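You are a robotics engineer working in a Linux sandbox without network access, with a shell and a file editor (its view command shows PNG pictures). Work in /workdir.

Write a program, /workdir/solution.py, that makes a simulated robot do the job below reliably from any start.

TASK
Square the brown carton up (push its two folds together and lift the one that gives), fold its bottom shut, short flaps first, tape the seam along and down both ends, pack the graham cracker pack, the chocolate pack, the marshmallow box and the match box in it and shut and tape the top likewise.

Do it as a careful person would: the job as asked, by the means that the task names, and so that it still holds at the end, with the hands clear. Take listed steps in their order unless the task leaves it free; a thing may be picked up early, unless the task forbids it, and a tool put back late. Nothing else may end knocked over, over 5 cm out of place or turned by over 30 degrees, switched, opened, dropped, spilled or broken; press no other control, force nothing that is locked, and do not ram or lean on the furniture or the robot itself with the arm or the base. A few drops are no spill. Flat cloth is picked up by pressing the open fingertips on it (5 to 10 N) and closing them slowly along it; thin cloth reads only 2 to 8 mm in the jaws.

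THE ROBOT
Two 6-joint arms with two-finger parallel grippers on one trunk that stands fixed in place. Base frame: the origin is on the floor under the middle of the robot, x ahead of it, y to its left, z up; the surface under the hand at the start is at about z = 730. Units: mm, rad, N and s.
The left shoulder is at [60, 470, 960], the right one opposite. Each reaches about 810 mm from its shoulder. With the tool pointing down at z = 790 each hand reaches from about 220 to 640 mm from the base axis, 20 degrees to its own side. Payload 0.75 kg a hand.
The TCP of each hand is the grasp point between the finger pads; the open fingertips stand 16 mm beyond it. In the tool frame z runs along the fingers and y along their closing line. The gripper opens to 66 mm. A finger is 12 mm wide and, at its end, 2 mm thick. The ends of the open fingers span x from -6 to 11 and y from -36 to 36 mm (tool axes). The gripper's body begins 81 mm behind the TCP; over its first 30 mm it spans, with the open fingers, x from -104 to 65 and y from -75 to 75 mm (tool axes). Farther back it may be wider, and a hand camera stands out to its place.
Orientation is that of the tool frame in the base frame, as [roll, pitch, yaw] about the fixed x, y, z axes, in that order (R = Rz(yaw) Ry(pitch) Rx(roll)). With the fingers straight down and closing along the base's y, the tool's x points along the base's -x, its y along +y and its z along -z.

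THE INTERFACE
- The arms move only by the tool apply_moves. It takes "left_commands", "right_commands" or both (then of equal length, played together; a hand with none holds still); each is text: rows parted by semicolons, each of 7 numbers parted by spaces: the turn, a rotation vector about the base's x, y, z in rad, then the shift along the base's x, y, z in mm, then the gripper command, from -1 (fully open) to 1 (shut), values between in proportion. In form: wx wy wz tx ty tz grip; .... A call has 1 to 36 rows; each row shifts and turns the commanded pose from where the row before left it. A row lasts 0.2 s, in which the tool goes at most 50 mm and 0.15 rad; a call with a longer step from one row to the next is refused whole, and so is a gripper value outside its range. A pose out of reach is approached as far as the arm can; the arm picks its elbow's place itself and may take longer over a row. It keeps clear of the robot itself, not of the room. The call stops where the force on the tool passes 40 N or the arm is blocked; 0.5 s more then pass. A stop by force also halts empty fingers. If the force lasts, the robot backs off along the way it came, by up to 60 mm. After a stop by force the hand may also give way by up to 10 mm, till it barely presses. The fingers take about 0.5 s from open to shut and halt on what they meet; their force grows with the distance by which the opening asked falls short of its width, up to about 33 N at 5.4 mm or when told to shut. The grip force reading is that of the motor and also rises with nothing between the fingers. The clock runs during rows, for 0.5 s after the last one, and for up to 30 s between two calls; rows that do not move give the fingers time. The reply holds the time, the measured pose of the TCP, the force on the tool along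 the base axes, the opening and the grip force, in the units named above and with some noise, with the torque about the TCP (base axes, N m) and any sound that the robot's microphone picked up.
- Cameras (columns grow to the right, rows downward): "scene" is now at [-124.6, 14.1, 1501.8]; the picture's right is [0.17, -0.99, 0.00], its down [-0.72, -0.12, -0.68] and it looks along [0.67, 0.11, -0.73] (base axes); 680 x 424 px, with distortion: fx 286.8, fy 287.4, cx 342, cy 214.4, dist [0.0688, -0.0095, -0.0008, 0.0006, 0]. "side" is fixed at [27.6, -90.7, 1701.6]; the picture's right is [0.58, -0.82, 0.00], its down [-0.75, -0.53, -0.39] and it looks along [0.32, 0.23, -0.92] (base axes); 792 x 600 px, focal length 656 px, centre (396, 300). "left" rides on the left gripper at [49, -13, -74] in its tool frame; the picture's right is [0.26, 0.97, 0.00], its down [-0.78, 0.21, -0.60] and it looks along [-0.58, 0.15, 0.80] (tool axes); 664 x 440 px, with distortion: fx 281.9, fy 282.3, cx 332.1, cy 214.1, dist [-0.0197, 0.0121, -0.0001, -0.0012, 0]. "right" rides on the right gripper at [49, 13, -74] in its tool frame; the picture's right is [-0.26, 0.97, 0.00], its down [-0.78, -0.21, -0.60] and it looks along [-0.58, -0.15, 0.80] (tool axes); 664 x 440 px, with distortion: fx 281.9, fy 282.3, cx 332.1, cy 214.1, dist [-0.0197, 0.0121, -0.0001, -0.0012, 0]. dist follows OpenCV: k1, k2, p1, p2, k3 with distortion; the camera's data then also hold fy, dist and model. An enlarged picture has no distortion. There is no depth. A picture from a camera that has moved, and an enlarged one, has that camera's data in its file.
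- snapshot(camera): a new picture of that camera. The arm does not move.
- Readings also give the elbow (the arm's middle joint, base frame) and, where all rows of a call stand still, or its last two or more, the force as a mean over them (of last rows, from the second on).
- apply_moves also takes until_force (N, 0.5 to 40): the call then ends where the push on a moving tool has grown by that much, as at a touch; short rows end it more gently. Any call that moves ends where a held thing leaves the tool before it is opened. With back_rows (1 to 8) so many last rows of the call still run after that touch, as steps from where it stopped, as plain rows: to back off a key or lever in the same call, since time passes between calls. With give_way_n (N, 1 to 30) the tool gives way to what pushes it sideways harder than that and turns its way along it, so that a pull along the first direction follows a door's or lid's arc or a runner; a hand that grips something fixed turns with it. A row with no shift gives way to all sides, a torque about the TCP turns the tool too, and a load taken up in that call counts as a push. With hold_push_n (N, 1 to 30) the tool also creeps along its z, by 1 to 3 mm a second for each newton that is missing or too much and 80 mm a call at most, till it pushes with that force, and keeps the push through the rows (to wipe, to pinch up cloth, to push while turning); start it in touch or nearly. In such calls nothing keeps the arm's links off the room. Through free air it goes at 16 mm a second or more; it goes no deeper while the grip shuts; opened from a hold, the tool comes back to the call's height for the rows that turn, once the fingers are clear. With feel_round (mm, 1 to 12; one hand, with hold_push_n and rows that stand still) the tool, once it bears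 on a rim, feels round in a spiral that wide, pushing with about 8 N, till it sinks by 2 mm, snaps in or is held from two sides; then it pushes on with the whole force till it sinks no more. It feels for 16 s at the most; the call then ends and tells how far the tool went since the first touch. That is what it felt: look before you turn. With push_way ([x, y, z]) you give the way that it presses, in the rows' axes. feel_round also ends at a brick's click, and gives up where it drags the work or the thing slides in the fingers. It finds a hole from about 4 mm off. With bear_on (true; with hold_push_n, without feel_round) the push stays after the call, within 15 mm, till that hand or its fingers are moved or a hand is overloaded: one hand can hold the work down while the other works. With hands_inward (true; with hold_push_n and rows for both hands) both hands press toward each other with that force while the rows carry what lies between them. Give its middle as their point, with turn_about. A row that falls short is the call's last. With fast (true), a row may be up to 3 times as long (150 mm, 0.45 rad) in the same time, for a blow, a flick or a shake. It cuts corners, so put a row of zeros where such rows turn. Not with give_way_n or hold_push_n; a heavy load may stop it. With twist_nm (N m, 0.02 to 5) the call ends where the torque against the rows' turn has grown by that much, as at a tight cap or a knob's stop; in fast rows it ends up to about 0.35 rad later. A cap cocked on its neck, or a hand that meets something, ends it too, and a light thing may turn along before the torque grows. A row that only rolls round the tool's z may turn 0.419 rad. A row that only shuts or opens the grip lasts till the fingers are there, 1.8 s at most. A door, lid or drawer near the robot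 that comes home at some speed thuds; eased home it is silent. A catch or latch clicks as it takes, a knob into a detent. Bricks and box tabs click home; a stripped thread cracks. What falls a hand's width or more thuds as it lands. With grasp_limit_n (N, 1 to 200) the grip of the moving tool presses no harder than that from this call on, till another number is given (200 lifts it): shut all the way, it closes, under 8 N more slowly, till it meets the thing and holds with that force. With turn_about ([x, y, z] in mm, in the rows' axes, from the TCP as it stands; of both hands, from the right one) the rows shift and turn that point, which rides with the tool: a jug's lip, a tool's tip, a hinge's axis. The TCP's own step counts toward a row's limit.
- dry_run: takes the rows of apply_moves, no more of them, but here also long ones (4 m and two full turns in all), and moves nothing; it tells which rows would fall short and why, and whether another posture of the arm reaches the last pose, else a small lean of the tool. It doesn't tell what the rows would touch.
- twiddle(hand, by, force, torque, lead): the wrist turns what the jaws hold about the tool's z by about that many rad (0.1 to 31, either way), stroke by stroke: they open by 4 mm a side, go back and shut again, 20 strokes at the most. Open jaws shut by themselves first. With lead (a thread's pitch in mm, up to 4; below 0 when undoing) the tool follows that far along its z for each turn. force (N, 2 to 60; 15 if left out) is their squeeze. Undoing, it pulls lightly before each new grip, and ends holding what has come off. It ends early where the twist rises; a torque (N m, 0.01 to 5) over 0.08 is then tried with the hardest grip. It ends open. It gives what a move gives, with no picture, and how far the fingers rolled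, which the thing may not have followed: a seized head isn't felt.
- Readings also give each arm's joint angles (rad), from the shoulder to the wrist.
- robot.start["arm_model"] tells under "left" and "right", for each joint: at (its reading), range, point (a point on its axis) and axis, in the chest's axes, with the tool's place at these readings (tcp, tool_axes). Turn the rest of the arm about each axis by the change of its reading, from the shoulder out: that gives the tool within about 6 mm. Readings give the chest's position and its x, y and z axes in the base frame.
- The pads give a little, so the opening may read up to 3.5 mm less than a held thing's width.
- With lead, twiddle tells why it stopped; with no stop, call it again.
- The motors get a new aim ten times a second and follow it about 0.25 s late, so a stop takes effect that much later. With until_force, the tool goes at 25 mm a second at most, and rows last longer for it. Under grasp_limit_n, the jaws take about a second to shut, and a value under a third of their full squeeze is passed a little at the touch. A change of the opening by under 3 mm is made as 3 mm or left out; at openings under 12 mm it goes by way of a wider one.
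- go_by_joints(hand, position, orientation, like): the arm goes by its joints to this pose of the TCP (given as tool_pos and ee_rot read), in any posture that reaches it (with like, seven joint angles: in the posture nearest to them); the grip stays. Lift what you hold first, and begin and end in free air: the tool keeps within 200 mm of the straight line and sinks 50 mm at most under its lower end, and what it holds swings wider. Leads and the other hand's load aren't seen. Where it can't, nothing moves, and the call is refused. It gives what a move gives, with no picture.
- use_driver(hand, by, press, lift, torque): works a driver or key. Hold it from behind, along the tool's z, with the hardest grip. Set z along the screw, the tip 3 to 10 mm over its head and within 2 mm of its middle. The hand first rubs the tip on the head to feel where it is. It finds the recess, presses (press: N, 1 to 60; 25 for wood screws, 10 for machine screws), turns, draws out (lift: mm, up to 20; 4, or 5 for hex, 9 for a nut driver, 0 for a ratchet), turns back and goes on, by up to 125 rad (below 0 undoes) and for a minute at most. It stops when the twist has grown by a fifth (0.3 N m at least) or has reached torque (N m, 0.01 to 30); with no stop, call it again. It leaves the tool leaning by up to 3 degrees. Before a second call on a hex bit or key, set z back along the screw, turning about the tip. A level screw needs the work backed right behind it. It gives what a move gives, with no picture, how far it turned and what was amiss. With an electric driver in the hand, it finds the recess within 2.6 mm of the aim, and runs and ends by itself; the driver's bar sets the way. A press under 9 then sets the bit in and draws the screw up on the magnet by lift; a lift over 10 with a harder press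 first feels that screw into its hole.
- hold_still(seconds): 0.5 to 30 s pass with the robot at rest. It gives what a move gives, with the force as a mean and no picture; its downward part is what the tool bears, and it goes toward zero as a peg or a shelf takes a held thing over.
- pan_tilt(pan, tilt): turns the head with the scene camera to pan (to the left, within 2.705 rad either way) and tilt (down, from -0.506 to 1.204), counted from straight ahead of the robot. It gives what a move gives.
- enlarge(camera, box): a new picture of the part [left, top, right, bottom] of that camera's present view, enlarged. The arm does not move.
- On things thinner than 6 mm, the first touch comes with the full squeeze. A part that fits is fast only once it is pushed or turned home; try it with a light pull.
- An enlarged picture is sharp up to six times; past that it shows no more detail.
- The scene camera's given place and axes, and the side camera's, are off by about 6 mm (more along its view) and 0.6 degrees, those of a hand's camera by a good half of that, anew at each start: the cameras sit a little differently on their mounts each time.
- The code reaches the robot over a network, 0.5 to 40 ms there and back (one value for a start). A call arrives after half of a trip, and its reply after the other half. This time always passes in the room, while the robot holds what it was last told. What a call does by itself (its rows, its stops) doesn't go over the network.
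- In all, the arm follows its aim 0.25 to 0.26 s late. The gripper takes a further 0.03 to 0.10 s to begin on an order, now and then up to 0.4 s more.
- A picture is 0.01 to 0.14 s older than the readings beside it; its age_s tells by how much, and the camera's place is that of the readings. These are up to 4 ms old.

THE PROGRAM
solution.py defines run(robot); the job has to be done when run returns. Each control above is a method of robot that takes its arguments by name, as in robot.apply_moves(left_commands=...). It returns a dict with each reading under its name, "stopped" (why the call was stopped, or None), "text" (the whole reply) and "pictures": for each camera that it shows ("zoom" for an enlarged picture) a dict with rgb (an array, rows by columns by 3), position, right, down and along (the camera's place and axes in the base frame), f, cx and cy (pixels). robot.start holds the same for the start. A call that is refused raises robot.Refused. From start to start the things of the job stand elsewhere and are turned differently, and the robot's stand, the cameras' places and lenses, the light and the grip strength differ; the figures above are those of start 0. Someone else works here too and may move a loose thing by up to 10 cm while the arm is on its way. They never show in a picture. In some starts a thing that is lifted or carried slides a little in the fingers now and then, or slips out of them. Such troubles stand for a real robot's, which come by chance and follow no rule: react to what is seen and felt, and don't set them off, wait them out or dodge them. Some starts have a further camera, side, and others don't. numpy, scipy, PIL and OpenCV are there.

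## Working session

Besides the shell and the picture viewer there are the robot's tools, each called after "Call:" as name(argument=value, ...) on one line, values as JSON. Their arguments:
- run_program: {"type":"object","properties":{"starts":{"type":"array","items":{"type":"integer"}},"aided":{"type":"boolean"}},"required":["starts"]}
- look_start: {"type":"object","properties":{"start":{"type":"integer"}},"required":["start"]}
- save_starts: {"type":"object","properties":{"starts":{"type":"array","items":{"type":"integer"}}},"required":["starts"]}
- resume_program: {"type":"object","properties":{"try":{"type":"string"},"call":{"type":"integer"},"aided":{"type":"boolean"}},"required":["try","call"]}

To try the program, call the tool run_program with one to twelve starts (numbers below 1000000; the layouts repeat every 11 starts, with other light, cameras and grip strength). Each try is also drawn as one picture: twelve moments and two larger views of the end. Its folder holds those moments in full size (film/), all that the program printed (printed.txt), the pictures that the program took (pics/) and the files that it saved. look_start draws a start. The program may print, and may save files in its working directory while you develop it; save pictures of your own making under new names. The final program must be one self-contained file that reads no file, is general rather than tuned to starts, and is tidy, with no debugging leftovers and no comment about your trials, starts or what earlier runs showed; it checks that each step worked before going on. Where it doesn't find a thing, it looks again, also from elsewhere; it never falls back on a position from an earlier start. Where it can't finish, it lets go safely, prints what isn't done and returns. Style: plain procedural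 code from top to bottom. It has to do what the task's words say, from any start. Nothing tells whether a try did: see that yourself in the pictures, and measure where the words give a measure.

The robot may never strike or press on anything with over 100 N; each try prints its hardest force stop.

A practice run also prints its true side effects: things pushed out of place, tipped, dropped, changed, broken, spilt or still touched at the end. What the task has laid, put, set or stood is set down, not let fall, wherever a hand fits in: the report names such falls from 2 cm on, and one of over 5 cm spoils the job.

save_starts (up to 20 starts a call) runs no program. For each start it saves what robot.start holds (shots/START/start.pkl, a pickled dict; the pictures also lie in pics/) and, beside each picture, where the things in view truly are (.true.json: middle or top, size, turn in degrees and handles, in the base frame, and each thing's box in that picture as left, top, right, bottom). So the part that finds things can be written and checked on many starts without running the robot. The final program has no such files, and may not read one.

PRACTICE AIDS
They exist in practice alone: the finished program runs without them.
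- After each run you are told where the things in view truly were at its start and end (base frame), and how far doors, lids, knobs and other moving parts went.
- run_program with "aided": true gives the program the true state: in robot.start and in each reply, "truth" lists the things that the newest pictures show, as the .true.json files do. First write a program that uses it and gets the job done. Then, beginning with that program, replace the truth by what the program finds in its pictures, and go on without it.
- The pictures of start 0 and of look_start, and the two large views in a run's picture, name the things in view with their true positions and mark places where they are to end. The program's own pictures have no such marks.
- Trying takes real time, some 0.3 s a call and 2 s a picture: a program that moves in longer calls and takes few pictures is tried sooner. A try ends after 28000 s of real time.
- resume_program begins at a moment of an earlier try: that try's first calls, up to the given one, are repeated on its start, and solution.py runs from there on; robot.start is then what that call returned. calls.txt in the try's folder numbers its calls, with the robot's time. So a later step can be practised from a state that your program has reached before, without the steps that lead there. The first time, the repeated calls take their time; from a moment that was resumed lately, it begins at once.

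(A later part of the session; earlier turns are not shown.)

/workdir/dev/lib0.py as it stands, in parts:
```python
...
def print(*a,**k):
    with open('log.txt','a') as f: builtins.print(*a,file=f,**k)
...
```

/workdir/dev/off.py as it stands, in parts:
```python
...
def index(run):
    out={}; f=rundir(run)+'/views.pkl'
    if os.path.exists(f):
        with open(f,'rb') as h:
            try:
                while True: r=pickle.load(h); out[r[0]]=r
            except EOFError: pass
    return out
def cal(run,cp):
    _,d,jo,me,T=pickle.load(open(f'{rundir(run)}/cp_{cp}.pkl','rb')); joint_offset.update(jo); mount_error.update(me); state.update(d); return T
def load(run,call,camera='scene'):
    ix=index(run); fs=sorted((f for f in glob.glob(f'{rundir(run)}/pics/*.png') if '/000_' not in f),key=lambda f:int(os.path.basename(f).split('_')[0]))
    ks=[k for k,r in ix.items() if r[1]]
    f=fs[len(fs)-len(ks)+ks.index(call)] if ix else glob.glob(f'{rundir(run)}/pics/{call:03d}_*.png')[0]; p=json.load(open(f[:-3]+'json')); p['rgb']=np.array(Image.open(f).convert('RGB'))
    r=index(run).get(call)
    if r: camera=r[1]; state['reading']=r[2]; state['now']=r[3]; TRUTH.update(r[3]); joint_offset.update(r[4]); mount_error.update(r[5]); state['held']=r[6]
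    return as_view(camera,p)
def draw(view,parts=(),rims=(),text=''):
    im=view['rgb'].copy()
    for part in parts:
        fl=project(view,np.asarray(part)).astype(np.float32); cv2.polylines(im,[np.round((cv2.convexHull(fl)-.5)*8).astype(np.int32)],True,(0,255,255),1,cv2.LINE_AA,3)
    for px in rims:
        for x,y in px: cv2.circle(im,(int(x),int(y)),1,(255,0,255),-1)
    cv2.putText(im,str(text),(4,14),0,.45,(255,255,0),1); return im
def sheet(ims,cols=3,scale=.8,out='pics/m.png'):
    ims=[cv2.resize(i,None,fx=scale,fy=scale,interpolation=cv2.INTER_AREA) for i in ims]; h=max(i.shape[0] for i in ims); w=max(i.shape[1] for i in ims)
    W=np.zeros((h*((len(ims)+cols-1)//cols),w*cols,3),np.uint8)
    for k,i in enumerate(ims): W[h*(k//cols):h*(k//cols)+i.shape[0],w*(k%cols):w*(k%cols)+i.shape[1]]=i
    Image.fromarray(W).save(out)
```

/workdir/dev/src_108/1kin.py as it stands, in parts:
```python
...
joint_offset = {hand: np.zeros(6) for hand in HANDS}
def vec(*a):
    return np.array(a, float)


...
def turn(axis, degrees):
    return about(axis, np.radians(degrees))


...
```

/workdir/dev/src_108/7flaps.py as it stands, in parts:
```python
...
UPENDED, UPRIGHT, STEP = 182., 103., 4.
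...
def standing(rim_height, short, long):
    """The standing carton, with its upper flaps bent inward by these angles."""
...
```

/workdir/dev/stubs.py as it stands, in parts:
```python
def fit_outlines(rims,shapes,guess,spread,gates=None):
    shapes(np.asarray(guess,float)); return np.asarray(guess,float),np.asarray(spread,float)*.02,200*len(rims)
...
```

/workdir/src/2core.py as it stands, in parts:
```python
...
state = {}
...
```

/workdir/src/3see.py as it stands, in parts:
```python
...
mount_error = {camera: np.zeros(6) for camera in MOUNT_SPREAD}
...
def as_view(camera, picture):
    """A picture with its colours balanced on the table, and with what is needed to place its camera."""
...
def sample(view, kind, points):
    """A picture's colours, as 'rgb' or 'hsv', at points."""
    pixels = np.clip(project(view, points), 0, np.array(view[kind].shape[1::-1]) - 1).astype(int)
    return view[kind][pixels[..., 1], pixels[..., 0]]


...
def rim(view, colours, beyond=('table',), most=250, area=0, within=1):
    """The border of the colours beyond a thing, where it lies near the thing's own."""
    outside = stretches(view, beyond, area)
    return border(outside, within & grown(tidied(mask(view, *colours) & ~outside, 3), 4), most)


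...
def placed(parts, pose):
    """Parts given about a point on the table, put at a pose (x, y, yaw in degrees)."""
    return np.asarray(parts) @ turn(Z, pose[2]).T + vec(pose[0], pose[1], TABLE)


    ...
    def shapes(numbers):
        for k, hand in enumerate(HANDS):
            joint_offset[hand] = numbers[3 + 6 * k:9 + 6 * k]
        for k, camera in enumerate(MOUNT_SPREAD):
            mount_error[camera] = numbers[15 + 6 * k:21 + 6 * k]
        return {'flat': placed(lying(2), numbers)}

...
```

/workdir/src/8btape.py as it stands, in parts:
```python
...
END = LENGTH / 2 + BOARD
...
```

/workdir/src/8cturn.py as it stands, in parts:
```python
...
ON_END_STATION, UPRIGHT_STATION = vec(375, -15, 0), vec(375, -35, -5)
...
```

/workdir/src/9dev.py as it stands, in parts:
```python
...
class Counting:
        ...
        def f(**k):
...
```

```bash
cd /workdir && sed -n 1,44p src/7flaps.py; sed -n 1,137p src/3see.py
```

```text
# ---------------------------------------------------------------- folding the flaps

# Height of the upper long flaps' creases above the table; the short flaps' lie a little lower.
UPENDED, UPRIGHT, STEP = 182., 103., 4.
# Poses of the standing carton: its middle, and the yaw of its seam.
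FLAP_STATION = vec(372, -45, -45)
TAPE_STATION = {UPENDED: vec(365, -120, -12), UPRIGHT: vec(400, -115, -12)}


def standing(rim_height, short, long):
    """The standing carton, with its upper flaps bent inward by these angles."""
    parts = [block(vec(LENGTH + 2 * BOARD, WIDTH + 2 * BOARD, rim_height - 6))]
    for yaw, angle in ((0, short), (180, short), (-90, long), (90, long)):
        reach, half, crease = (WIDTH / 2, LENGTH / 2 - 2, rim_height - 2) if yaw % 180 else (LENGTH / 2, WIDTH / 2 - 3, rim_height - 6)
        end = (-reach + FLAP * np.sin(np.radians(angle)), crease + FLAP * np.cos(np.radians(angle)))
        parts.append(np.array(slab((-reach, crease), end, half)) @ turn(Z, yaw).T)
    return parts


def stands(**news):
    """Note the standing carton's pose (box), its rim's height, or how far its short or long flaps are bent inward."""
    state.update(news)
    flare = FLAP * np.sin(np.radians(max(0, -state['long'])))
    size = vec(LENGTH / 2 + 5, WIDTH / 2 + 5 + flare, state['rim'] + 5 + FLAP * (state['long'] < 80))
    state['bulk'] = placed(0 * Z, state['box']), box_axes()[0], size


def fit_carton(view, shapes, yaws=(0,)):
    """Which of these shapes the carton has in a view, and its pose; None if none of them fits."""
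    for beyond in (('table', 'paper'), ('table', 'shade', 'paper')):
        rims = [(view, 0, *rim(view, ('card',), beyond, most=500))]
        fits = [(*fit_outlines(rims, lambda pose: [placed(parts, pose)], state['box'] + yaw * Z, (20, 20, 8), (gate, 25, 10, 5, 3)), k)
                for k, parts in enumerate(shapes) for yaw in yaws for gate in (30, 110)]
        pose, doubt, count, shape = max(fits, key=lambda fit: fit[2])
        empty = share(view, placed(shapes[shape], pose), 'table')
        note('   box', view['camera'], pose, doubt, [fit[2] for fit in fits], len(rims[0][2]), round(100 * empty), 'true', true_box())
        if count > 60 and empty < 0.1 and doubt.max() < 4:
            return shape, pose
    return None


def see_carton(shapes, height):


# ---------------------------------------------------------------- seeing

# hue from, hue to (degrees, counted on past 360), saturation from, saturation to, least brightness
COLOURS = {'card': (18, 48, 0.25, 0.64, 0.18), 'table': (60, 150, 0.09, 0.31, 0.11), 'paper': (0, 360, 0, 0.2, 0.5),
           'green': (70, 135, 0.35, 1, 0.12), 'purple': (250, 322, 0.25, 1, 0.12), 'pink': (322, 368, 0.18, 0.56, 0.25),
           'yellow': (35, 58, 0.62, 1, 0.2), 'red': (350, 374, 0.58, 1, 0.15), 'roll': (15, 36, 0.68, 1, 0.15),
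           'dull table': (60, 170, 0.07, 0.31, 0.11), 'shade': (40, 62, 0.09, 0.5, 0.11), 'inside': (12, 140, 0.3, 1, 0.02),
           'lit': (0, 360, 0, 1, 0)}
# Limits of brightness, against the table's.
LIGHT = {'dull table': (0, 1.33), 'shade': (0, 0.8), 'lit': (0.8, np.inf)}
TABLE_TINT = np.float32([0.894, 1, 0.793])
CORNERS = np.array([[x, y, z] for x in (-0.5, 0.5) for y in (-0.5, 0.5) for z in (-0.5, 0.5)])
MOUNT_SPREAD = {'left': vec(2.5, 2.5, 5, 0.005, 0.005, 0.005), 'right': vec(2.5, 2.5, 5, 0.005, 0.005, 0.005),
                'scene': vec(4, 4, 8, 0.008, 0.008, 0.008)}
OFFSET_SPREAD = np.radians([0.7, 0.5, 0.5, 2.5, 2, 2.5])
PLAN = np.stack(np.meshgrid(np.arange(150, 860, 2.), np.arange(-720, 560, 2.), [TABLE]), axis=-1)[:, :, 0]

LENGTH, WIDTH, HEIGHT, FLAP, BOARD = 230., 160., 100., 80., 3.5

mount_error = {camera: np.zeros(6) for camera in MOUNT_SPREAD}
balance = {}


def as_view(camera, picture):
    """A picture with its colours balanced on the table, and with what is needed to place its camera."""
    view = dict(picture, camera=camera, place=np.array(picture['position']),
                axes=np.column_stack([picture['right'], picture['down'], picture['along']]))
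    rgb = cv2.GaussianBlur(picture['rgb'].astype(np.float32) / 255, (0, 0), 0.8)
    hue, saturation, brightness = cv2.split(cv2.cvtColor(rgb, cv2.COLOR_RGB2HSV))
    table = rgb[(hue > 56) & (hue < 175) & (saturation > 0.08) & (saturation < 0.36) & (brightness > 0.15)]
    if len(table) > 0.05 * hue.size:
        balance[camera] = TABLE_TINT / np.median(table / table[:, 1:2], axis=0), np.median(table[:, 1])
    gain, view['level'] = balance.get(camera, (1, 0.4))
    view['hsv'] = cv2.cvtColor(rgb * gain, cv2.COLOR_RGB2HSV)
    if camera in HANDS:
        p, R = read_pose(camera)
        view.update(joints=read_joints(camera), place=R.T @ (view['place'] - p), axes=R.T @ view['axes'])
    return view


def eye(view):
    """The calibrated place and axes of the camera that took a view."""
    camera = view['camera']
    error = mount_error[camera]
    place, axes = view['place'] + view['axes'] @ error[:3], view['axes'] @ rotation(error[3:])
    if camera in HANDS:
        p, R = forward(camera, view['joints'] + joint_offset[camera])
        return p + R @ place, R @ axes
    return place, axes


def project(view, points):
    place, axes = eye(view)
    local = (points - place) @ axes
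    return local[..., :2] / np.maximum(local[..., 2:], 15) * view['f'] + vec(view['cx'], view['cy'])


def hand_view(hand):
    reply = state['robot'].enlarge(camera=hand, box=state['full'][hand])
    return as_view(hand, reply['pictures']['zoom'])


def scene_view(point, width):
    """An enlarged picture from the head, about `width` mm across at a point."""
    whole = state['scene']
    rows, columns = whole['rgb'].shape[:2]
    half = min(width * whole['f'] / np.linalg.norm(point - whole['place']), columns) / 2 * vec(1, rows / columns)
    middle = np.clip(project(whole, point), half, vec(columns, rows) - half)
    reply = state['robot'].enlarge(camera='scene', box=[int(v) for v in np.r_[middle - half, middle + half]])
    return as_view('scene', reply['pictures']['zoom'])


def sample(view, kind, points):
    """A picture's colours, as 'rgb' or 'hsv', at points."""
    pixels = np.clip(project(view, points), 0, np.array(view[kind].shape[1::-1]) - 1).astype(int)
    return view[kind][pixels[..., 1], pixels[..., 0]]


def mask(view, *colours):
    hue, saturation, brightness = cv2.split(view['hsv'])
    found = np.zeros(hue.shape, bool)
    for colour in colours:
        first, last, pale, strong, dark = COLOURS[colour]
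        dim, bright = vec(*LIGHT.get(colour, (0, np.inf))) * view['level']
        found |= (((hue - first) % 360 <= last - first) & (saturation >= pale) & (saturation <= strong)
                  & (brightness >= max(dark, dim)) & (brightness <= bright))
    return found.astype(np.uint8)


def tidied(cells, least, fill=1):
    """A mask without its specks and gaps."""
    cells = cv2.morphologyEx(cells, cv2.MORPH_OPEN, np.ones((least, least), np.uint8))
    return cv2.morphologyEx(cells, cv2.MORPH_CLOSE, np.ones((fill, fill), np.uint8))


def stretches(view, colours, area):
    """The patches of these colours that are larger than an area, in pixels."""
    _, labels, stats, _ = cv2.connectedComponentsWithStats(tidied(mask(view, *colours), 5))
    return ((labels > 0) & (stats[:, cv2.CC_STAT_AREA] > area)[labels]).astype(np.uint8)


def grown(cells, by):
    return cv2.dilate(cells, np.ones((1 + 2 * int(by),) * 2, np.uint8))


def border(outside, within, most):
    """Pixels where the outside of a thing ends, each with its outward direction."""
    rows, columns = np.nonzero(within & outside & grown(1 - outside, 1))
    keep = slice(None, None, 1 + len(rows) // most)
    rows, columns = rows[keep], columns[keep]
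    soft = cv2.GaussianBlur(outside.astype(np.float32), (0, 0), 2)
    outward = np.column_stack([cv2.Sobel(soft, -1, *order)[rows, columns] for order in ((1, 0), (0, 1))])
    outward /= np.linalg.norm(outward, axis=1, keepdims=True) + 1e-9
    return np.column_stack([columns, rows]) + 0.5 - 0.8 * outward, outward


def rim(view, colours, beyond=('table',), most=250, area=0, within=1):
    """The border of the colours beyond a thing, where it lies near the thing's own."""
    outside = stretches(view, beyond, area)
    return border(outside, within & grown(tidied(mask(view, *colours) & ~outside, 3), 4), most)


def off_outline(view, parts, pixels):
    """How far pixels lie outside the outline of convex parts, and which way that outline faces there."""
    distance, facing = np.full(len(pixels), np.inf), np.zeros((len(pixels), 2))
    for flat in project(view, np.asarray(parts)):
        corners = flat[cv2.convexHull(flat.astype(np.float32), returnPoints=False)[:, 0]]
        sides = np.roll(corners, -1, axis=0) - corners
        normals = sides[:, ::-1] * vec(1, -1) / (np.linalg.norm(sides, axis=1, keepdims=True) + 1e-9)
        beyond = pixels @ normals.T - (corners * normals).sum(axis=1)
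        nearer = beyond.max(axis=1) < distance
        distance[nearer], facing[nearer] = beyond.max(axis=1)[nearer], normals[beyond.argmax(axis=1)[nearer]]
    return distance, facing
```

```bash
cd /workdir && cat src/9dev.py | cut -c1-260; ls runs/111_start10 | head -30
```

```text
# ---- dev only
import builtins, pickle, time, base64, traceback, zlib
np.set_printoptions(precision=1, suppress=True, linewidth=220)
TRUTH={}; CALLS=[0]; HEARD=[]
def note(*a):
    with open('log.txt','a') as f: builtins.print(*[round(float(x),1) if isinstance(x,(float,np.floating)) else x for x in a],file=f)
class Counting:
    def __init__(s,r): s.r=r; s.start=r.start; s.Refused=r.Refused
    def __getattr__(s,n):
        def f(**k):
            CALLS[0]+=1; r=getattr(s.r,n)(**k)
            if r.get('pictures'):
                state['now']={t['name']:t for t in r.get('truth',[])}; TRUTH.update(state['now'])
                rd={k:v for k,v in state['reading'].items() if k not in('pictures','text','truth')}
                with open('views.pkl','ab') as f: pickle.dump((CALLS[0],k.get('camera'),rd,state['now'],dict(joint_offset),dict(mount_error),state.get('held')),f)
            for l in r.get('text','').split('\n'):
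                if l.startswith('heard'): HEARD.append(l[7:40])
            return r
        return f
def where(e): return ' < '.join(f'{f.name}:{f.lineno}' for f in traceback.extract_tb(e.__traceback__)[:0:-1])
def rep(tag='',*hands):
    note(tag,*[f"{h[0]} tip{tip(h)} err{tip(h)-aim(h)[0]} F{np.round(force(h))} gap{gap(h):.1f}" for h in hands or HANDS],*HEARD); HEARD.clear()
def qs(*hands): note('  q',*[np.round(joints(h),2).tolist() for h in hands or HANDS])
def brief(tag=''):
    o=[]
    for n,t in state.get('now',{}).items():
        n=n.replace('brown carton','')
        if n=='': o.append(f"C{[int(v) for v in t['centre']]} yaw{t['yaw']:g} tilt{t['tilt']:g}")
        elif 'now' in t and (abs(t['now'])>2 or 'wall' in n) and 'back wall' not in n and not ('right wall' in n and 'brown carton left wall' in state['now']): o.append(f"{''.join(w[0] for w in n.split())}={t['now']:.0f}")
    note('   T',tag,' '.join(o),*HEARD); HEARD.clear()
def tr(name):
    t=next((t for n,t in TRUTH.items() if name in n and ('centre' in t or 'top' in t)),None); return t and (t.get('centre',t.get('top')),t.get('yaw'),t.get('tilt'))
def true_tube():
    t=TRUTH.get('brown carton'); w=state.get('now',{}).get('brown carton left wall') or state.get('now',{}).get('brown carton right wall')
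    return t and np.r_[placed(-115*X,(*t['centre'][:2],t['yaw']))[:2],t['yaw'],w['now'] if w else -1,t['tilt']]
def true_box():
    t=state.get('now',{}).get('brown carton inside') or next(({'top':list(np.round(placed(-81.7*Y*np.sign((turn(Z,c['yaw'])@Y)@(vec(*c['centre'])-placed(0*Z,state['box']))),(*c['centre'][:2],c['yaw'])))),'yaw':c['yaw']} for c in [state.get('now',{}).get('brown
    return t and f"{np.array(t['top'][:2])} {(t['yaw']+90)%180-90:.0f} "+' '.join(f'{a}={b}' for a,b in sorted(f))
def true_gun():
    t=next((t for n,t in state.get('now',{}).items() if n.endswith('tape gun') and 'handles' in t),None)
    if not t: return None
    G0=tip_pose('right')[1]@state['held'][1].T; c=vec(*t['centre']); d=vec(*t['handles'][0])-c
    def res(v):
        G=rotation(v)@G0
        return np.r_[G@vec(-94,-18,0)-d,1.0*(np.degrees(np.arccos(G[2,2]))-t['tilt']),np.hypot(*G[:2,0])*(np.degrees(wrap(np.arctan2(G[1,0],G[0,0])-np.radians(t['yaw'])))),v*2]
    G=rotation(least_squares(res,np.zeros(3)).x)@G0
    return c+G@(ROLLER-29*Z),G
def gunlog(tag,look=True):
    if look: state['robot'].snapshot(camera='scene')
    g=true_gun() if look else None; s,w=box_axes(); p,R=tip_pose('right'); G=R@state['held'][1].T; ro=p+G@(ROLLER-state['held'][0])
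    B=on_box(0,0,2)
    f=lambda r,G:'%.0f %.0f %.0f p%.0f'%((r-B)@s,(r-B)@w,(r-B)[2],np.degrees(np.arctan2(-G[2,0],G[:,0]@s)))
    note('   ',tag,'read',f(ro,G),'true',g and f(*g),'tq %.2f'%(state['reading']['right_ft_torque']@w),'gap',gap('right'),*HEARD); HEARD.clear()
def dlook(P=(400,-60,830),w=700,tag=''):
    v=scene_view(vec(*P),w); brief(tag); return v
def checkpoint(name):
    d={k:v for k,v in state.items() if k not in('robot','reading','scene','now','view')}
    if 'scene' in state: d['scene']=dict(state['scene'],hsv=None,rgb=np.zeros(state['scene']['rgb'].shape[:2],bool))
    pickle.dump((CALLS[0],d,joint_offset,mount_error,TRUTH),open(f'cp_{name}.pkl','wb'))
def run(robot):
    robot=Counting(robot); TRUTH.update({t['name']:t for t in robot.start.get('truth',[])})
    if RESUME:
        CALLS[0],d,jo,me,T=pickle.loads(zlib.decompress(base64.b64decode(RESUME))); state.update(d,robot=robot,reading=robot.start); state.setdefault('rips',0); state.setdefault('track',0); state.setdefault('edge',230); isinstance(state.get('long'),dict) and s
    else: begin(robot)
    try:
        for name in STEPS:
            t=time.time(); note('==',name,'call',CALLS[0],'t',state['reading']['t']); eval(name if '(' in name else name+'()'); checkpoint(''.join(c for c in name.replace('insist','') if c.isalnum() or c=='_')+'2'*('(*' in name))
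        note('== end call',CALLS[0],'t',state['reading']['t'])
    except Exception as e:
        note('FAILED',repr(e),' < '.join(f'{f.name}:{f.lineno}' for f in traceback.extract_tb(e.__traceback__)[:0:-1]))
        try: dlook(w=900,tag='failed')
        except Exception: pass
    if BYE: robot.pan_tilt(pan=2.6,tilt=-0.4)
def LOOK(): rep('   mv'); dlook((400,-60,850),700)
def gun_truth():
    for n,t in state.get('now',{}).items():
        if n.endswith('tape gun') and 'handles' in t: return t['centre'],t['yaw'],t['tilt'],t['handles'][0]
calls.txt
cp_fold_flaps.pkl
cp_make_room.pkl
cp_square.pkl
cp_stand_up.pkl
cp_survey.pkl
cp_tape_seam.pkl
film
film.png
log.txt
pics
printed.txt
solution.py
views.pkl
```

```bash
cd /workdir && cat > dev/endset.py <<'E'
exec(open('/workdir/dev/off.py').read())
import re
def items():
    for d in sorted(glob.glob('runs/10[3-5]_*')+glob.glob('runs/111_*')):
        run=os.path.basename(d)
        if not os.path.exists(d+'/views.pkl'): continue
        log=open(d+'/log.txt').read(); m=re.search(r'== turn_over call (\d+)',log)
        if not m: continue
        a=int(m.group(1)); m=re.search(r'== pack call (\d+)',log); b=int(m.group(1)) if m else a+62
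        ix=index(run); ks=[k for k,r in ix.items() if a<k<=b and r[1]=='scene']
        for n,k in enumerate(ks):
            rd=ix[k][2]
            if rd['left_tool_pos'][1]<480 or rd['right_tool_pos'][1]>-480: continue
            yield run,k,n,ix[k][3].get('brown carton')
if __name__=='__main__':
    out=[]
    for run,k,n,t in items():
        if t is None: print(run,k,'no truth'); continue
        cal(run,'tape_seam'); v=load(run,k)
        ins=state['now'].get('brown carton inside')
        out.append(dict(run=run,call=k,n=n,tilt=t['tilt'],centre=t['centre'],yaw=t['yaw'],view={a:b for a,b in v.items() if a!='hsv'},jo=dict(joint_offset),me=dict(mount_error),box=state['box']))
    pickle.dump(out,open('/tmp/endset.pkl','wb'))
    print(len(out)); print([(o['run'][4:],o['n'],o['tilt']) for o in out][:30])
E
python3 -W ignore dev/endset.py; nproc
```

```text
175
[('start34', 0, 90), ('start34', 2, 91), ('start34', 3, 91), ('start34', 4, 90), ('start44', 0, 90), ('start44', 2, 92), ('start44', 3, 92), ('start44', 4, 90), ('start45', 0, 90), ('start45', 2, 90), ('start45', 3, 90), ('start45', 4, 90), ('start46', 0, 90), ('start46', 2, 91), ('start46', 3, 91), ('start46', 4, 90), ('start47', 0, 90), ('start47', 2, 90), ('start47', 3, 90), ('start47', 4, 90), ('start48', 0, 90), ('start48', 2, 91), ('start48', 3, 91), ('start48', 4, 90), ('start49', 0, 90), ('start49', 2, 91), ('start49', 3, 91), ('start49', 4, 90), ('start50', 0, 90), ('start50', 2, 91)]
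2
```

```bash
cd /workdir && cat > dev/endtest.py <<'E'
exec(open('/workdir/dev/off.py').read())
D=pickle.load(open('/tmp/endset.pkl','rb')); out=[]
parts = standing(UPRIGHT, 0, 0); shapes=[parts, [np.asarray(part) @ turn(Y, -90).T + vec(90, 0, END) for part in parts]]
for o in D:
    if o['n']>4 or (o['run']=='111_start10' and o['n']>3): continue
    joint_offset.update(o['jo']); mount_error.update(o['me']); v=as_view('scene',o['view'])
    box={0:o['box'],2:ON_END_STATION,3:ON_END_STATION,4:UPRIGHT_STATION}.get(o['n'])
    if box is None: print(o['run'],o['n']); continue
    rims=[(v,0,*rim(v,('card',),('table','paper'),most=500))]
    fits=[max((fit_outlines(rims, lambda pose: [placed(p, pose)], box, (20, 20, 8), (gate, 25, 10, 5, 3)) for gate in (30,110)),key=lambda f:f[2]) for p in shapes]
    o['fits']=fits; o['nrim']=len(rims[0][2]); out.append(o)
pickle.dump(out,open('/tmp/endfits.pkl','wb'))
E
time python3 -W ignore dev/endtest.py
cat > /tmp/e2.py <<'E'
exec(open('/workdir/dev/off.py').read())
D=pickle.load(open('/tmp/endfits.pkl','rb'))
parts = standing(UPRIGHT, 0, 0); shapes=[parts, [np.asarray(part) @ turn(Y, -90).T + vec(90, 0, END) for part in parts]]
ims=[]
for o in sorted((o for o in D if o['n'] in (2,3)),key=lambda o:o['fits'][1][2]/o['fits'][0][2])[:3]:
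    joint_offset.update(o['jo']); mount_error.update(o['me']); v=as_view('scene',o['view'])
    px=rim(v,('card',),('table','paper'),most=500)[0]
    for k in (0,1): ims.append(draw(v,placed(shapes[k],o['fits'][k][0]),[px],f"{o['run']} {o['fits'][k][2]}"))
sheet(ims,2,.9)
E
python3 -W ignore /tmp/e2.py
```

```text
real	0m49.334s
user	0m48.995s
sys	0m0.972s
```

View /workdir/pics/m.png

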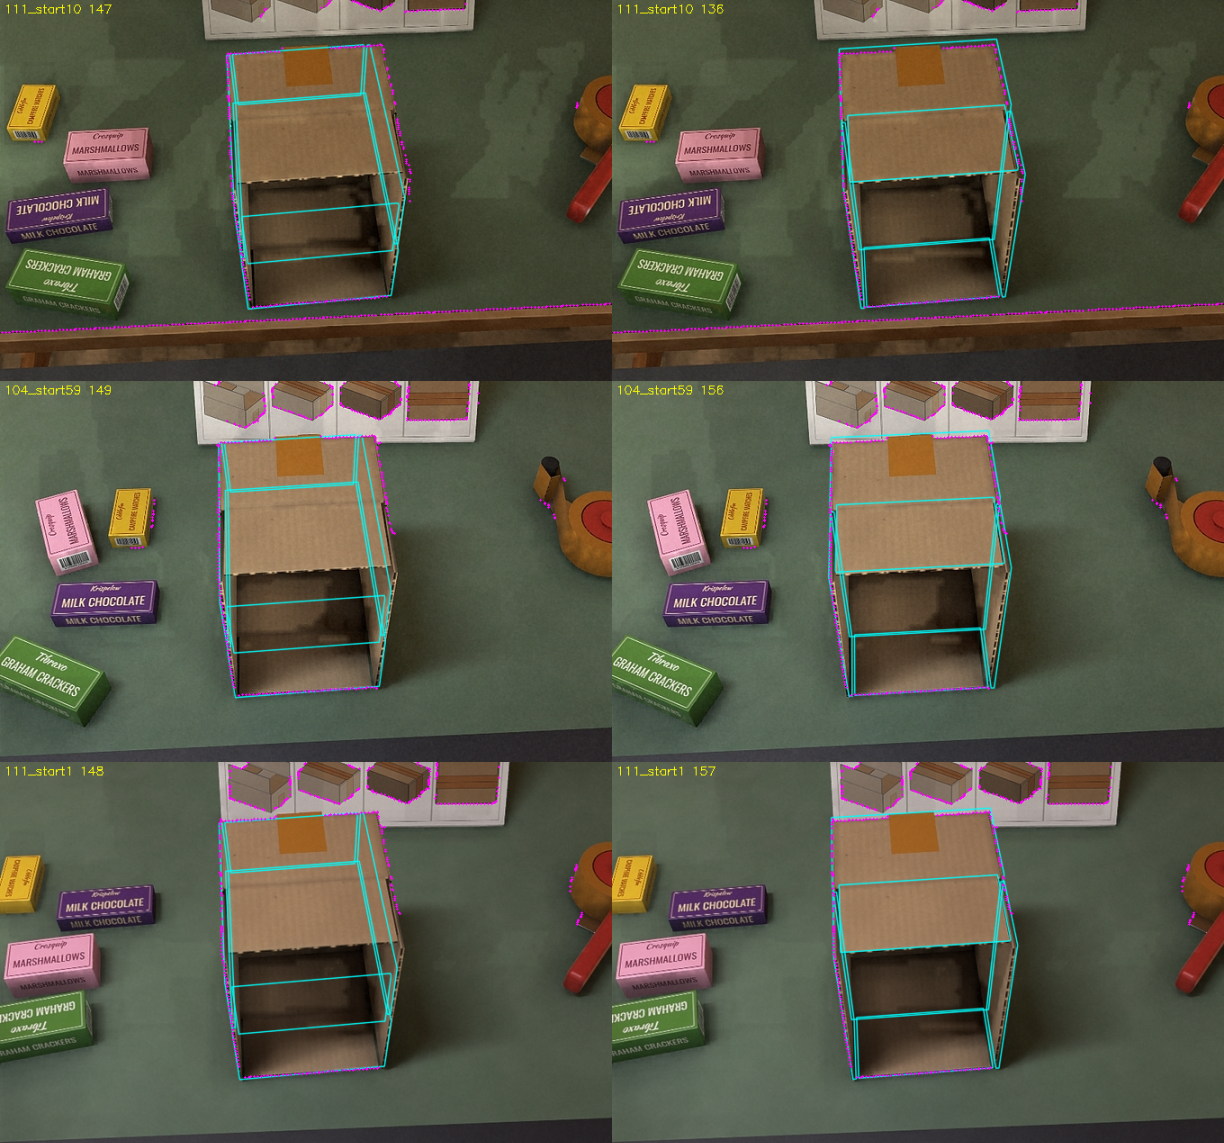

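```bash
cd /workdir && cat > /tmp/e3.py <<'E'
exec(open('/workdir/dev/off.py').read())
D=pickle.load(open('/tmp/endfits.pkl','rb'))
res={0:[],2:[],3:[],4:[]}
for o in D:
    joint_offset.update(o['jo']); mount_error.update(o['me']); v=as_view('scene',o['view'])
    pose=o['fits'][1][0]
    mouth=placed([[-90,y,z] for y in range(-60,61,10) for z in range(130,200,10)],pose)
    top=placed([[x,y,2*END] for y in range(-60,61,10) for x in range(-70,0,10)],pose)
    a,b=(np.median(sample(v,'hsv',p)[:,2]) for p in (mouth,top))
    res[o['n']].append(round(float(a/b),2))
for k in res: print(k,sorted(res[k]))
E
python3 -W ignore /tmp/e3.py
```

```text
0 [0.65, 0.7, 0.71, 0.73, 0.81, 0.83, 0.84, 0.86, 0.86, 0.87, 0.9, 0.91, 0.93, 0.95, 1.0, 1.01, 1.01, 1.03, 1.07, 1.07, 1.08, 1.08, 1.08, 1.08, 1.08, 1.08, 1.1, 1.1, 1.12, 1.15, 1.17, 1.18, 1.18, 1.19, 1.22, 1.25, 1.26, 1.28, 1.28, 1.31, 1.31, 1.43, 1.46]
2 [0.22, 0.24, 0.26, 0.27, 0.28, 0.28, 0.31, 0.31, 0.32, 0.33, 0.34, 0.34, 0.36, 0.38, 0.4, 0.4, 0.44, 0.44, 0.44, 0.45, 0.45, 0.46, 0.46, 0.46, 0.48, 0.48, 0.48, 0.52, 0.52, 0.54, 0.55, 0.56, 0.56, 0.57, 0.59, 0.59, 0.59, 0.59, 0.6, 0.61, 0.61, 0.66, 0.67]
3 [0.22, 0.25, 0.26, 0.27, 0.28, 0.28, 0.31, 0.31, 0.32, 0.33, 0.34, 0.35, 0.37, 0.38, 0.4, 0.4, 0.43, 0.44, 0.44, 0.44, 0.45, 0.45, 0.46, 0.47, 0.47, 0.47, 0.5, 0.52, 0.54, 0.54, 0.55, 0.56, 0.56, 0.58, 0.58, 0.58, 0.59, 0.6, 0.6, 0.6, 0.62, 0.64, 0.67]
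4 [0.84, 0.85, 1.31, 1.33, 1.41, 1.56, 1.63, 1.64, 1.66, 1.71, 1.74, 1.75, 1.81, 1.81, 1.82, 1.87, 2.03, 2.24, 2.46, 2.47, 2.53, 2.54, 2.55, 2.56, 2.57, 2.6, 2.66, 2.74, 2.77, 2.88, 2.95, 3.0, 3.03, 3.1, 3.15, 3.34, 3.4, 3.52, 3.63, 3.68, 3.99, 4.01]
```

```bash
cd /workdir && cat > /tmp/e3.py <<'E'
exec(open('/workdir/dev/off.py').read())
D=pickle.load(open('/tmp/endfits.pkl','rb'))
res={}
for o in D:
    joint_offset.update(o['jo']); mount_error.update(o['me']); v=as_view('scene',o['view'])
    pose=o['fits'][1][0]
    def med(p,k=2): return np.median(sample(v,'hsv',placed(p,pose))[:,k])
    f={}
    f['edge']=med([[-90,y,z] for y in range(-60,61,10) for z in range(190,216,5)])/med([[x,y,2*END] for y in range(-60,61,10) for x in range(-70,-40,5)])
    f['ratio']=med([[-90,y,z] for y in range(-60,61,10) for z in range(130,200,10)])/med([[x,y,2*END] for y in range(-60,61,10) for x in range(-70,0,10)])
    f['count']=o['fits'][1][2]/o['fits'][0][2]
    f['both']=f['count']/f['ratio']
    f['both2']=f['count']**2/f['edge']
    for k in f: res.setdefault(k,{}).setdefault({0:0,2:2,3:2,4:4}[o['n']],[]).append(round(float(f[k]),2))
for k in res:
    print(k)
    for n in res[k]: s=sorted(res[k][n]); print('  ',n,s[:5],s[len(s)//2],s[-5:])
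E
python3 -W ignore /tmp/e3.py
```

```text
edge
   0 [0.96, 0.98, 0.98, 0.99, 0.99] 1.01 [1.05, 1.05, 1.06, 1.07, 1.08]
   2 [0.18, 0.18, 0.19, 0.19, 0.2] 0.43 [0.57, 0.58, 0.58, 0.58, 0.59]
   4 [0.71, 0.97, 1.02, 1.03, 1.03] 1.14 [1.19, 1.21, 1.22, 1.22, 1.23]
ratio
   0 [0.65, 0.7, 0.71, 0.73, 0.81] 1.08 [1.28, 1.31, 1.31, 1.43, 1.46]
   2 [0.22, 0.22, 0.24, 0.25, 0.26] 0.46 [0.62, 0.64, 0.66, 0.67, 0.67]
   4 [0.84, 0.85, 1.31, 1.33, 1.41] 2.54 [3.52, 3.63, 3.68, 3.99, 4.01]
count
   0 [0.5, 0.52, 0.54, 0.54, 0.57] 0.68 [0.79, 0.79, 0.81, 0.86, 0.89]
   2 [0.93, 1.05, 1.06, 1.08, 1.09] 1.39 [2.09, 2.13, 2.15, 2.23, 2.36]
   4 [0.31, 0.38, 0.41, 0.46, 0.49] 0.59 [0.68, 0.68, 0.7, 0.72, 0.77]
both
   0 [0.4, 0.4, 0.46, 0.48, 0.5] 0.65 [0.83, 0.92, 0.94, 1.03, 1.17]
   2 [1.61, 1.82, 1.87, 1.92, 2.03] 3.35 [5.6, 5.71, 6.15, 6.38, 7.85]
   4 [0.14, 0.14, 0.15, 0.15, 0.15] 0.26 [0.4, 0.42, 0.45, 0.5, 0.53]
both2
   0 [0.25, 0.26, 0.29, 0.29, 0.31] 0.45 [0.62, 0.63, 0.67, 0.77, 0.79]
   2 [1.65, 2.17, 2.18, 2.3, 2.48] 5.67 [10.5, 10.98, 11.01, 14.53, 17.08]
   4 [0.09, 0.16, 0.18, 0.2, 0.2] 0.31 [0.42, 0.43, 0.44, 0.45, 0.53]
```

```bash
cd /workdir && grep -n "see_carton\|fit_carton" src/*.py; sed -n 86,200p src/7flaps.py; cat src/2core.py
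```

```text
src/6square.py:127:    upended, (x, y, yaw) = see_carton([np.array(lying(90)) - LENGTH / 2 * X, standing(UPENDED, 0, 0)], 90)
src/7flaps.py:30:def fit_carton(view, shapes, yaws=(0,)):
src/7flaps.py:44:def see_carton(shapes, height):
src/7flaps.py:47:        found = fit_carton(view, shapes)
src/7flaps.py:49:            found = fit_carton(view, shapes, range(-60, 91, 30))
src/7flaps.py:61:    stands(box=see_carton([box_parts()], state['rim'] - 20)[1])
src/7flaps.py:66:    found = fit_carton(scene_view(on_box(0, 0, -20), 680), [box_parts()])
src/8cturn.py:13:    tipped, pose = see_carton([parts, [np.asarray(part) @ turn(Y, -90).T + vec(90, 0, END) for part in parts]], 110)
src/8dpack.py:38:    found = fit_carton(scene_view(on_box(0, 0, -20), 680), [box_parts()])
    along = np.sin(np.radians(angle)) * inward + np.cos(np.radians(angle)) * Z
    outer = np.sin(np.radians(angle)) * Z - np.cos(np.radians(angle)) * inward
    return crease + radius * along + (2 + off + 5.5 * abs(R[:, 0] @ outer) + 2 * abs(R[:, 1] @ outer)) * outer, R


def fold_short():
    """Bend both short flaps far into the carton, for long enough that they rest level."""
    seam, _ = box_axes()

    def at(angle, off=0):
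        # The hands lean far, which keeps their bodies out from between the long flaps.
        radius, lean = np.clip(85 - angle / 1.5, 42, 55), np.clip(167 - angle, 25, 48)
        return {hand: on_flap(on_box(-113 * SIDE[hand], 0, -STEP), SIDE[hand] * seam, angle, radius, off, pushing(SIDE[hand] * seam, lean))
                for hand in HANDS}

    jaws(0, 0)
    for hand in HANDS:
        travel(hand, at(0, off=30)[hand])
    expect_box()
    move(**at(0, off=20), step=15)
    settle(*HANDS)
    bent = move(**together([at(angle) for angle in range(0, 166, 15)]), step=8) and all(lag(hand)[2] > -20 for hand in HANDS)
    rep('   bent')
    state['robot'].hold_still(seconds=12)
    move(**together([at(angle) for angle in range(140, 50, -20)]), step=10)
    move(**{hand: raised(aim(hand), 90) for hand in HANDS})
    stands(short=87)
    park(*HANDS)
    need(bent, 'a short flap did not go down')


def bring_box(goal):
    """Take the carton by its right long flap to a pose, unless it stands there."""
    for _ in range(4):
        find_box()
        start, lift = state['box'], 25 if state['rim'] == UPENDED else 2
        if np.all(np.abs(start - goal) < (9, 9, 5)):
            return
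        bent = turn(X, -state['long'])
        R = bent @ turn(Y, -0.55 * state['long']) @ DOWN

        def at(part, radius=48, height=0):
            pose = start + (goal - start) * part
            return placed(vec(0, -WIDTH / 2 - BOARD / 2, state['rim'] + height) + radius * bent @ Z, pose), turn(Z, pose[2]) @ R

        jaws(right=56)
        travel('right', at(0, 115))
        go('right', at(0), step=15)
        settle('right')
        jaws(right=0)
        rep('   pinched', 'right')
        need(gap('right') > 0.5, 'the fingers missed the flap')
        go('right', [at(part, height=lift) for part in np.linspace(0, 1, 4)], step=12)
        go('right', at(1), step=6)
        settle('right', within=2)
        jaws(right=40)
        go('right', at(1, 125), step=15)
        stands(box=goal)
        park('right')
    raise Trouble('the carton does not stay where it is put')


def holding_down(along, height, aside=0, lean=42, skew=40):
    """The pose of the open left hand across the seam, at a height above the shut flaps."""
    return on_box(along, aside, 6.5 + height), pushing(turn(Z, -skew) @ box_axes()[0], lean)


def fold_long():
    """Fold both long flaps, and leave the left hand holding them down."""
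    seam, side = box_axes()
    attitude = {'left': pushing(0.3 * seam - side, 48), 'right': pushing(side - 0.2 * seam, 48)}

    def at(angle, off=-6, radius=62):
        return {hand: on_flap(on_box(15, 81.5 * SIDE[hand], 0), -SIDE[hand] * side, angle, radius, off, attitude[hand]) for hand in HANDS}

    first = state['long'] - 20
    jaws(0, 0)
    for hand in HANDS:
        travel(hand, raised(at(first, 5, 105)[hand], 40))
    expect_box()
    move(**together([at(first, 5, 105), at(first, 5)]), step=15)
    settle(*HANDS)
    for angle in np.linspace(first, 30, 7)[1:]:
        move(**at(angle), step=8)
        if any(np.linalg.norm(lag(hand)) > 18 for hand in HANDS):
            rep('   jam')
            move(**at(first, 5), step=8)
            raise Trouble('the long flaps jam')
    rep('   30')
    move(**together([at(angle) for angle in (45, 60, 75, 90)]), step=8)
    rep('   90')
    state['robot'].hold_still(seconds=10)
    stands(long=52)
    go('left', [at(angle, 0)['left'] for angle in (80, 60, 40)], step=15)
    state['left']['gap'] = 66
    go('left', holding_down(-45, 75, 25))
    go('left', [holding_down(-45, height, aside) for height, aside in ((45, 14), (22, 6), (0, 0), (-20, 0))], step=8)
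    p, R = aim('right')
    go('right', [(p + 25 * Z, R), (p + 70 * Z - 70 * side, R)], step=15)
    stands(long=90, tacked=False)
    park('right')
    rep('   held', 'left'); dlook(on_box(0, 0, 0), 500, 'held')


def fold_flaps():
    station = TAPE_STATION[state['rim']]
    if state['long'] <= 0:
        bring_box(FLAP_STATION)
        fold_short()
        bring_box(np.r_[np.clip(state['edge'] + 100, station[0], 400), station[1:]])
    else:
        find_box()
    fold_long()


# ---------------------------------------------------------------- moving the arms

TABLE, LEAFLET_FOOT = 730., 590.
DOWN = np.diag([-1., 1., -1.])
state = {}


class Trouble(Exception):
    """A step cannot be done."""


def need(condition, trouble):
    if not condition:
        raise Trouble(trouble)


def frame(z, y):
    """Tool orientation with the fingers along z, closing as nearly along y as can be."""
    z = unit(z)
    y = unit(y - z * (y @ z))
    return np.column_stack([np.cross(y, z), y, z])


def leaning(toward, degrees):
    """Finger direction: down, with the tips ahead in a level direction."""
    return -Z * np.cos(np.radians(degrees)) + toward * np.sin(np.radians(degrees))


def read_pose(hand):
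    """The TCP's pose as the motors tell it."""
    reading = state['reading']
    return np.array(reading[hand + '_tool_pos']), Rotation.from_euler('xyz', reading[hand + '_ee_rot']).as_matrix()


def read_joints(hand):
    rough = np.array(state['reading'][hand + '_joint angles'])[[0, 1, 3, 4, 5, 6]] * JOINT_SIGN[hand]
    fine = inverse(hand, *read_pose(hand), rough)
    return rough if fine is None or np.abs(fine - rough).max() > 0.01 else fine


def joints(hand):
    return read_joints(hand) + joint_offset[hand]


def tip_pose(hand):
    """Where the fingertips' end is, and the tool's orientation."""
    p, R = forward(hand, joints(hand))
    return p + TIP * R[:, 2], R


def tip(hand):
    return tip_pose(hand)[0]


def force(hand):
    return np.array(state['reading'][hand + '_contact_force'])


def gap(hand):
    return state['reading'][hand + '_finger_gap']


def aim(hand):
    """The fingertip pose that the hand was last sent to."""
    p, R = forward(hand, state[hand]['q'])
    return p + TIP * R[:, 2], R


def lag(hand):
    """How far the fingertips are held back from their aim."""
    return aim(hand)[0] - tip(hand)


def with_play(hand):
    """The joint command that brings a joint to its aim against friction and sag."""
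    arm = state[hand]
    q = arm['q']
    p, R = forward(hand, q)
    elbow = UPPER_ARM * np.sin(q[1] + ELBOW_LEAN) / 100
    load = np.linalg.norm((p - 100 * R[:, 2] - SHOULDER[hand])[:2]) / 100
    up = vec(3.5, 11.5 - 4.9 * elbow - 0.4 * load, -1.5, 4, 10, 4) / 1000
    down = vec(-3, -9.5 - 6.5 * elbow - 4 * load, -19, -4, 0, -4) / 1000
    command = q - joint_offset[hand] + arm['trim'] + (up + down) / 2 + arm['way'] * (up - down) / 2
    return np.clip(command, JOINT_LOW, JOINT_HIGH)


def next_rows(hands):
    """The rows that take the hands' commanded poses to their joint commands."""
    steps = {}
    for hand in hands:
        arm = state[hand]
        p, R = forward(hand, with_play(hand))
        steps[hand] = np.r_[rotvec(R @ arm['sent'][1].T), p - arm['sent'][0]]
        arm['sent'] = p, R
    count = 1 + int(max(max(np.linalg.norm(s[:3]) / 0.148, np.linalg.norm(s[3:]) / 49) for s in steps.values()))
    return {hand: [' '.join('%.5f' % v for v in np.r_[s / count, np.clip(1 - state[hand]['gap'] / 33, -1, 1)])] * count
            for hand, s in steps.items()}


def take_over(hand):
    """Give the hand a known commanded pose, where it has come to rest."""
    p, R = read_pose(hand)
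    p = p + 3 * Z + 5 * X * on_deck(p + HAND_POINTS @ R.T + 6 * X)
    try:
        state['reading'] = state['robot'].go_by_joints(hand=hand, position=list(p), orientation=list(state['reading'][hand + '_ee_rot']),
                                                       like=list(state['reading'][hand + '_joint angles']))
    except state['robot'].Refused:
        pass
    state[hand].update(q=joints(hand), way=np.zeros(6), trim=np.zeros(6), sent=(p, R))


def send(rows, **options):
    """Play rows for one or both hands; True unless the robot stopped them."""
    for first in range(0, len(next(iter(rows.values()))), 36):
        commands = {hand + '_commands': ';'.join(r[first:first + 36]) for hand, r in rows.items()}
        state['reading'] = state['robot'].apply_moves(**commands, **options)
        state['rips'] += sum(line.count('rip') for line in state['reading']['text'].splitlines() if line.startswith('heard'))
        if state['reading']['stopped'] or 'out of reach' in state['reading']['text']:
            note('   STOP', state['reading']['stopped'] or [l[:200] for l in state['reading']['text'].splitlines() if 'out of reach' in l], [np.round(joints(h), 2).tolist() for h in rows])
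            state['halted'] = state['reading']['stopped']
            for hand in HANDS:
                take_over(hand)
            return False
    return True


def plan(paths, step, start=None):
    """Joint angles, row by row, along straight lines through fingertip poses; None if out of reach."""
    q = {hand: state[hand]['q'] if start is None else start[hand] for hand in paths}
    planned = {hand: [] for hand in paths}
    for k in range(max(len(path) for path in paths.values())):
        legs, count = {}, 1
        for hand, path in paths.items():
            p, R = forward(hand, q[hand])
            p = p + TIP * R[:, 2]
            goal, attitude = path[min(k, len(path) - 1)]
            legs[hand] = p, R, goal - p, rotvec(attitude @ R.T)
            count = max(count, np.linalg.norm(goal - p) / step, np.linalg.norm(legs[hand][3]) * 330 / step)
        count = int(np.ceil(count - 1e-3))
        for hand, (p, R, shift, spin) in legs.items():
            for part in np.arange(1, count + 1) / count:
                attitude = rotation(spin * part) @ R
                reached = follow(hand, p + shift * part, attitude, q[hand])
                if reached is None:
                    note('   unreachable', hand, p + shift * part, attitude[:, 2], np.round(q[hand], 2).tolist()) if start is None and (step < 30 or len(paths) > 1) else 0
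                    return None
                q[hand] = reached
                planned[hand].append(reached)
    return planned


def play(planned, tries=3):
    """Go through planned postures; where the arm merely fell short of one, go on from the next."""
    rows = {hand: [] for hand in planned}
    for postures in zip(*planned.values()):
        for hand, q in zip(planned, postures):
            arm = state[hand]
            change = q - arm['q']
            arm['way'] = np.clip(arm['way'] + change / 0.001, -1, 1)
            arm['trim'] = arm['trim'] * np.exp(-np.abs(change).max() / 0.5)
            arm['q'] = q
        for hand, more in next_rows(planned).items():
            rows[hand] += more
    if send(rows):
        return True
    if state['halted'] or tries == 1:
        return False
    reached = np.argmin(sum(np.abs(np.array(planned[hand]) - joints(hand)).sum(axis=1) for hand in planned))
    return play({hand: postures[reached + 1:] or postures[-1:] for hand, postures in planned.items()}, tries - 1)


def move(left=None, right=None, step=30.):
    """Move one or both hands through fingertip poses (position, orientation), in step with each other."""
    paths = {hand: path if isinstance(path, list) else [path]
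             for hand, path in zip(HANDS, (left, right)) if path is not None}
    planned = plan(paths, step)
    need(planned, 'a pose is out of reach')
    return play(planned)


def go(hand, path, step=30.):
    return move(**{hand: path}, step=step)


def shift(hand, by, step=30.):
    p, R = aim(hand)
    return go(hand, (p + by, R), step)


def settle(*hands, within=1.0):
    """Trim the joint commands of free hands till the tips read where they were sent."""
    for _ in range(5):
        astray = [hand for hand in hands if np.linalg.norm(tip(hand) - aim(hand)[0]) > within]
        for hand in astray:
            arm = state[hand]
            error = np.clip(arm['q'] - joints(hand), -0.03, 0.03)
            off = np.abs(error) > vec(1, 1, 1.3, 3, 2.5, 8) * within / 1000
            onward = error * arm['way'] > 0
            arm['trim'] = arm['trim'] + off * error * np.where(onward, 0.9, 0.4)
            arm['way'] = np.where(off, np.sign(error), arm['way'])
        if not astray or not send(next_rows(astray)):
            return


def creep(ways, most, give=4., step=2., push=np.inf):
    """Advance hands, each along its own way, till they give or push that much; whether all did."""
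    free, going = {hand: force(hand) for hand in ways}, ways
    for _ in range(int(most / step)):
        if not move(**{hand: (aim(hand)[0] + step * way, aim(hand)[1]) for hand, way in going.items()}):
            return False
        going = {hand: way for hand, way in ways.items() if lag(hand) @ way < give and (free[hand] - force(hand)) @ way < push}
        if not going:
            return True
    return False


def raised(pose, height):
    return pose[0] + height * Z, pose[1]


def together(poses):
    """Paths for both hands from a list of poses for both."""
    return {hand: [pose[hand] for pose in poses] for hand in HANDS}


def jaws(left=None, right=None, **options):
    """Set the openings, in mm."""
    openings = {hand: opening for hand, opening in zip(HANDS, (left, right)) if opening is not None}
    for hand, opening in openings.items():
        state[hand]['gap'] = opening
    return send(next_rows(openings), **options)


def posture(hand, pose):
    """Joint angles for a fingertip pose, with the wrist bent its usual way; None if out of reach."""
    p, R = pose
    return inverse(hand, p - TIP * R[:, 2], R, None)


def ease(hand, pose):
    """How far, in rad, the joints are from their limits and the elbow from straight at a pose; 0 if out of reach."""
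    q = posture(hand, pose)
    return 0 if q is None else min((q - JOINT_LOW).min(), (JOINT_HIGH - q).min(), q[2] - 0.4)


def blend(start, goal):
    """Postures, row by row, along a line in joint space; while the wrist passes through straight, the other joints wait."""
    stops = [start, goal]
    if start[4] * goal[4] < 0:
        straight = start + (goal - start) * start[4] / (start[4] - goal[4])
        stops[1:1] = [np.r_[straight[:4], 0.25 * np.sign(q[4]), straight[5]] for q in stops]
    return [q for a, b in zip(stops, stops[1:])
            for q in np.linspace(a, b, 2 + int(np.abs((b - a) * vec(15, 15, 12, 8, 8, 8)).max()))[1:]]


def begin(robot):
    state.update(robot=robot, reading=robot.start, rips=0,
                 full={hand: [0, 0, *robot.start['pictures'][hand]['rgb'].shape[1::-1]] for hand in HANDS})
    for hand in HANDS:
        state[hand] = {'gap': 66. if gap(hand) > 63 else max(gap(hand) - 8, 0)}
        take_over(hand)


def touching(bulk, points):
    """Which points are in or close to an upright block: the middle of its foot, its way and its extents."""
    middle, way, size = bulk
    local = (points - middle) @ np.column_stack([way, np.cross(Z, way), Z])
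    return np.all(np.abs(local) < size + 12, axis=-1)


def hand_points(hand, q):
    p, R = forward(hand, q)
    return p + HAND_POINTS @ R.T


def clear(hand, postures):
    """Whether the hand stays off the carton, and well above the table, in all these postures."""
    for q in postures:
        hull = hand_points(hand, q)
        if np.any(hull[:, 2] < TABLE + 68) or on_deck(hull):
            return False
        if np.any((hull[:, 0] > LEAFLET_FOOT + 0.7 * (hull[:, 2] - TABLE)) & (np.abs(hull[:, 1] + 90) < 300)):
            return False
        if 'bulk' in state and touching(state['bulk'], hull).any():
            return False
    return True


def in_reach(hand, poses, bulks=()):
    """Whether a hand gets to these poses, and keeps off the robot's deck and off some bulks."""
    postures = (posture(hand, pose) for pose in poses)
    return all(q is not None and not on_deck(hand_points(hand, q - joint_offset[hand]) - 3 * X)
               and not any(touching(bulk, hand_points(hand, q)).any() for bulk in bulks if bulk) for q in postures)


def climb(hand, q, height):
    """Postures that raise the hand from one by a height: straight up if it can, else from the shoulder."""
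    p, R = forward(hand, q)
    planned = plan({hand: [(p + TIP * R[:, 2] + height * Z, R)]}, 30., {hand: q})
    return [q] + (planned[hand] if planned else blend(q, q - vec(0, height / 450, 0, 0, 0, 0)))


def travel(hand, pose):
    """Go to a fingertip pose, over the carton and the things on the table."""
    goal = posture(hand, pose)
    need(goal is not None, 'a pose is out of reach')
    rises, sinks = ([climb(hand, q, height) if height else [q] for height in range(0, 300, 40)] for q in (state[hand]['q'], goal))
    for rise, sink in sorted(((a, b) for a in rises for b in sinks), key=lambda ends: len(ends[0]) + len(ends[1])):
        across = blend(rise[-1], sink[-1])
        if clear(hand, across):
            return need(play({hand: rise[1:] + across + sink[-2::-1]}), 'the %s hand was stopped on its way' % hand)
    raise Trouble('the %s hand finds no free way' % hand)
```

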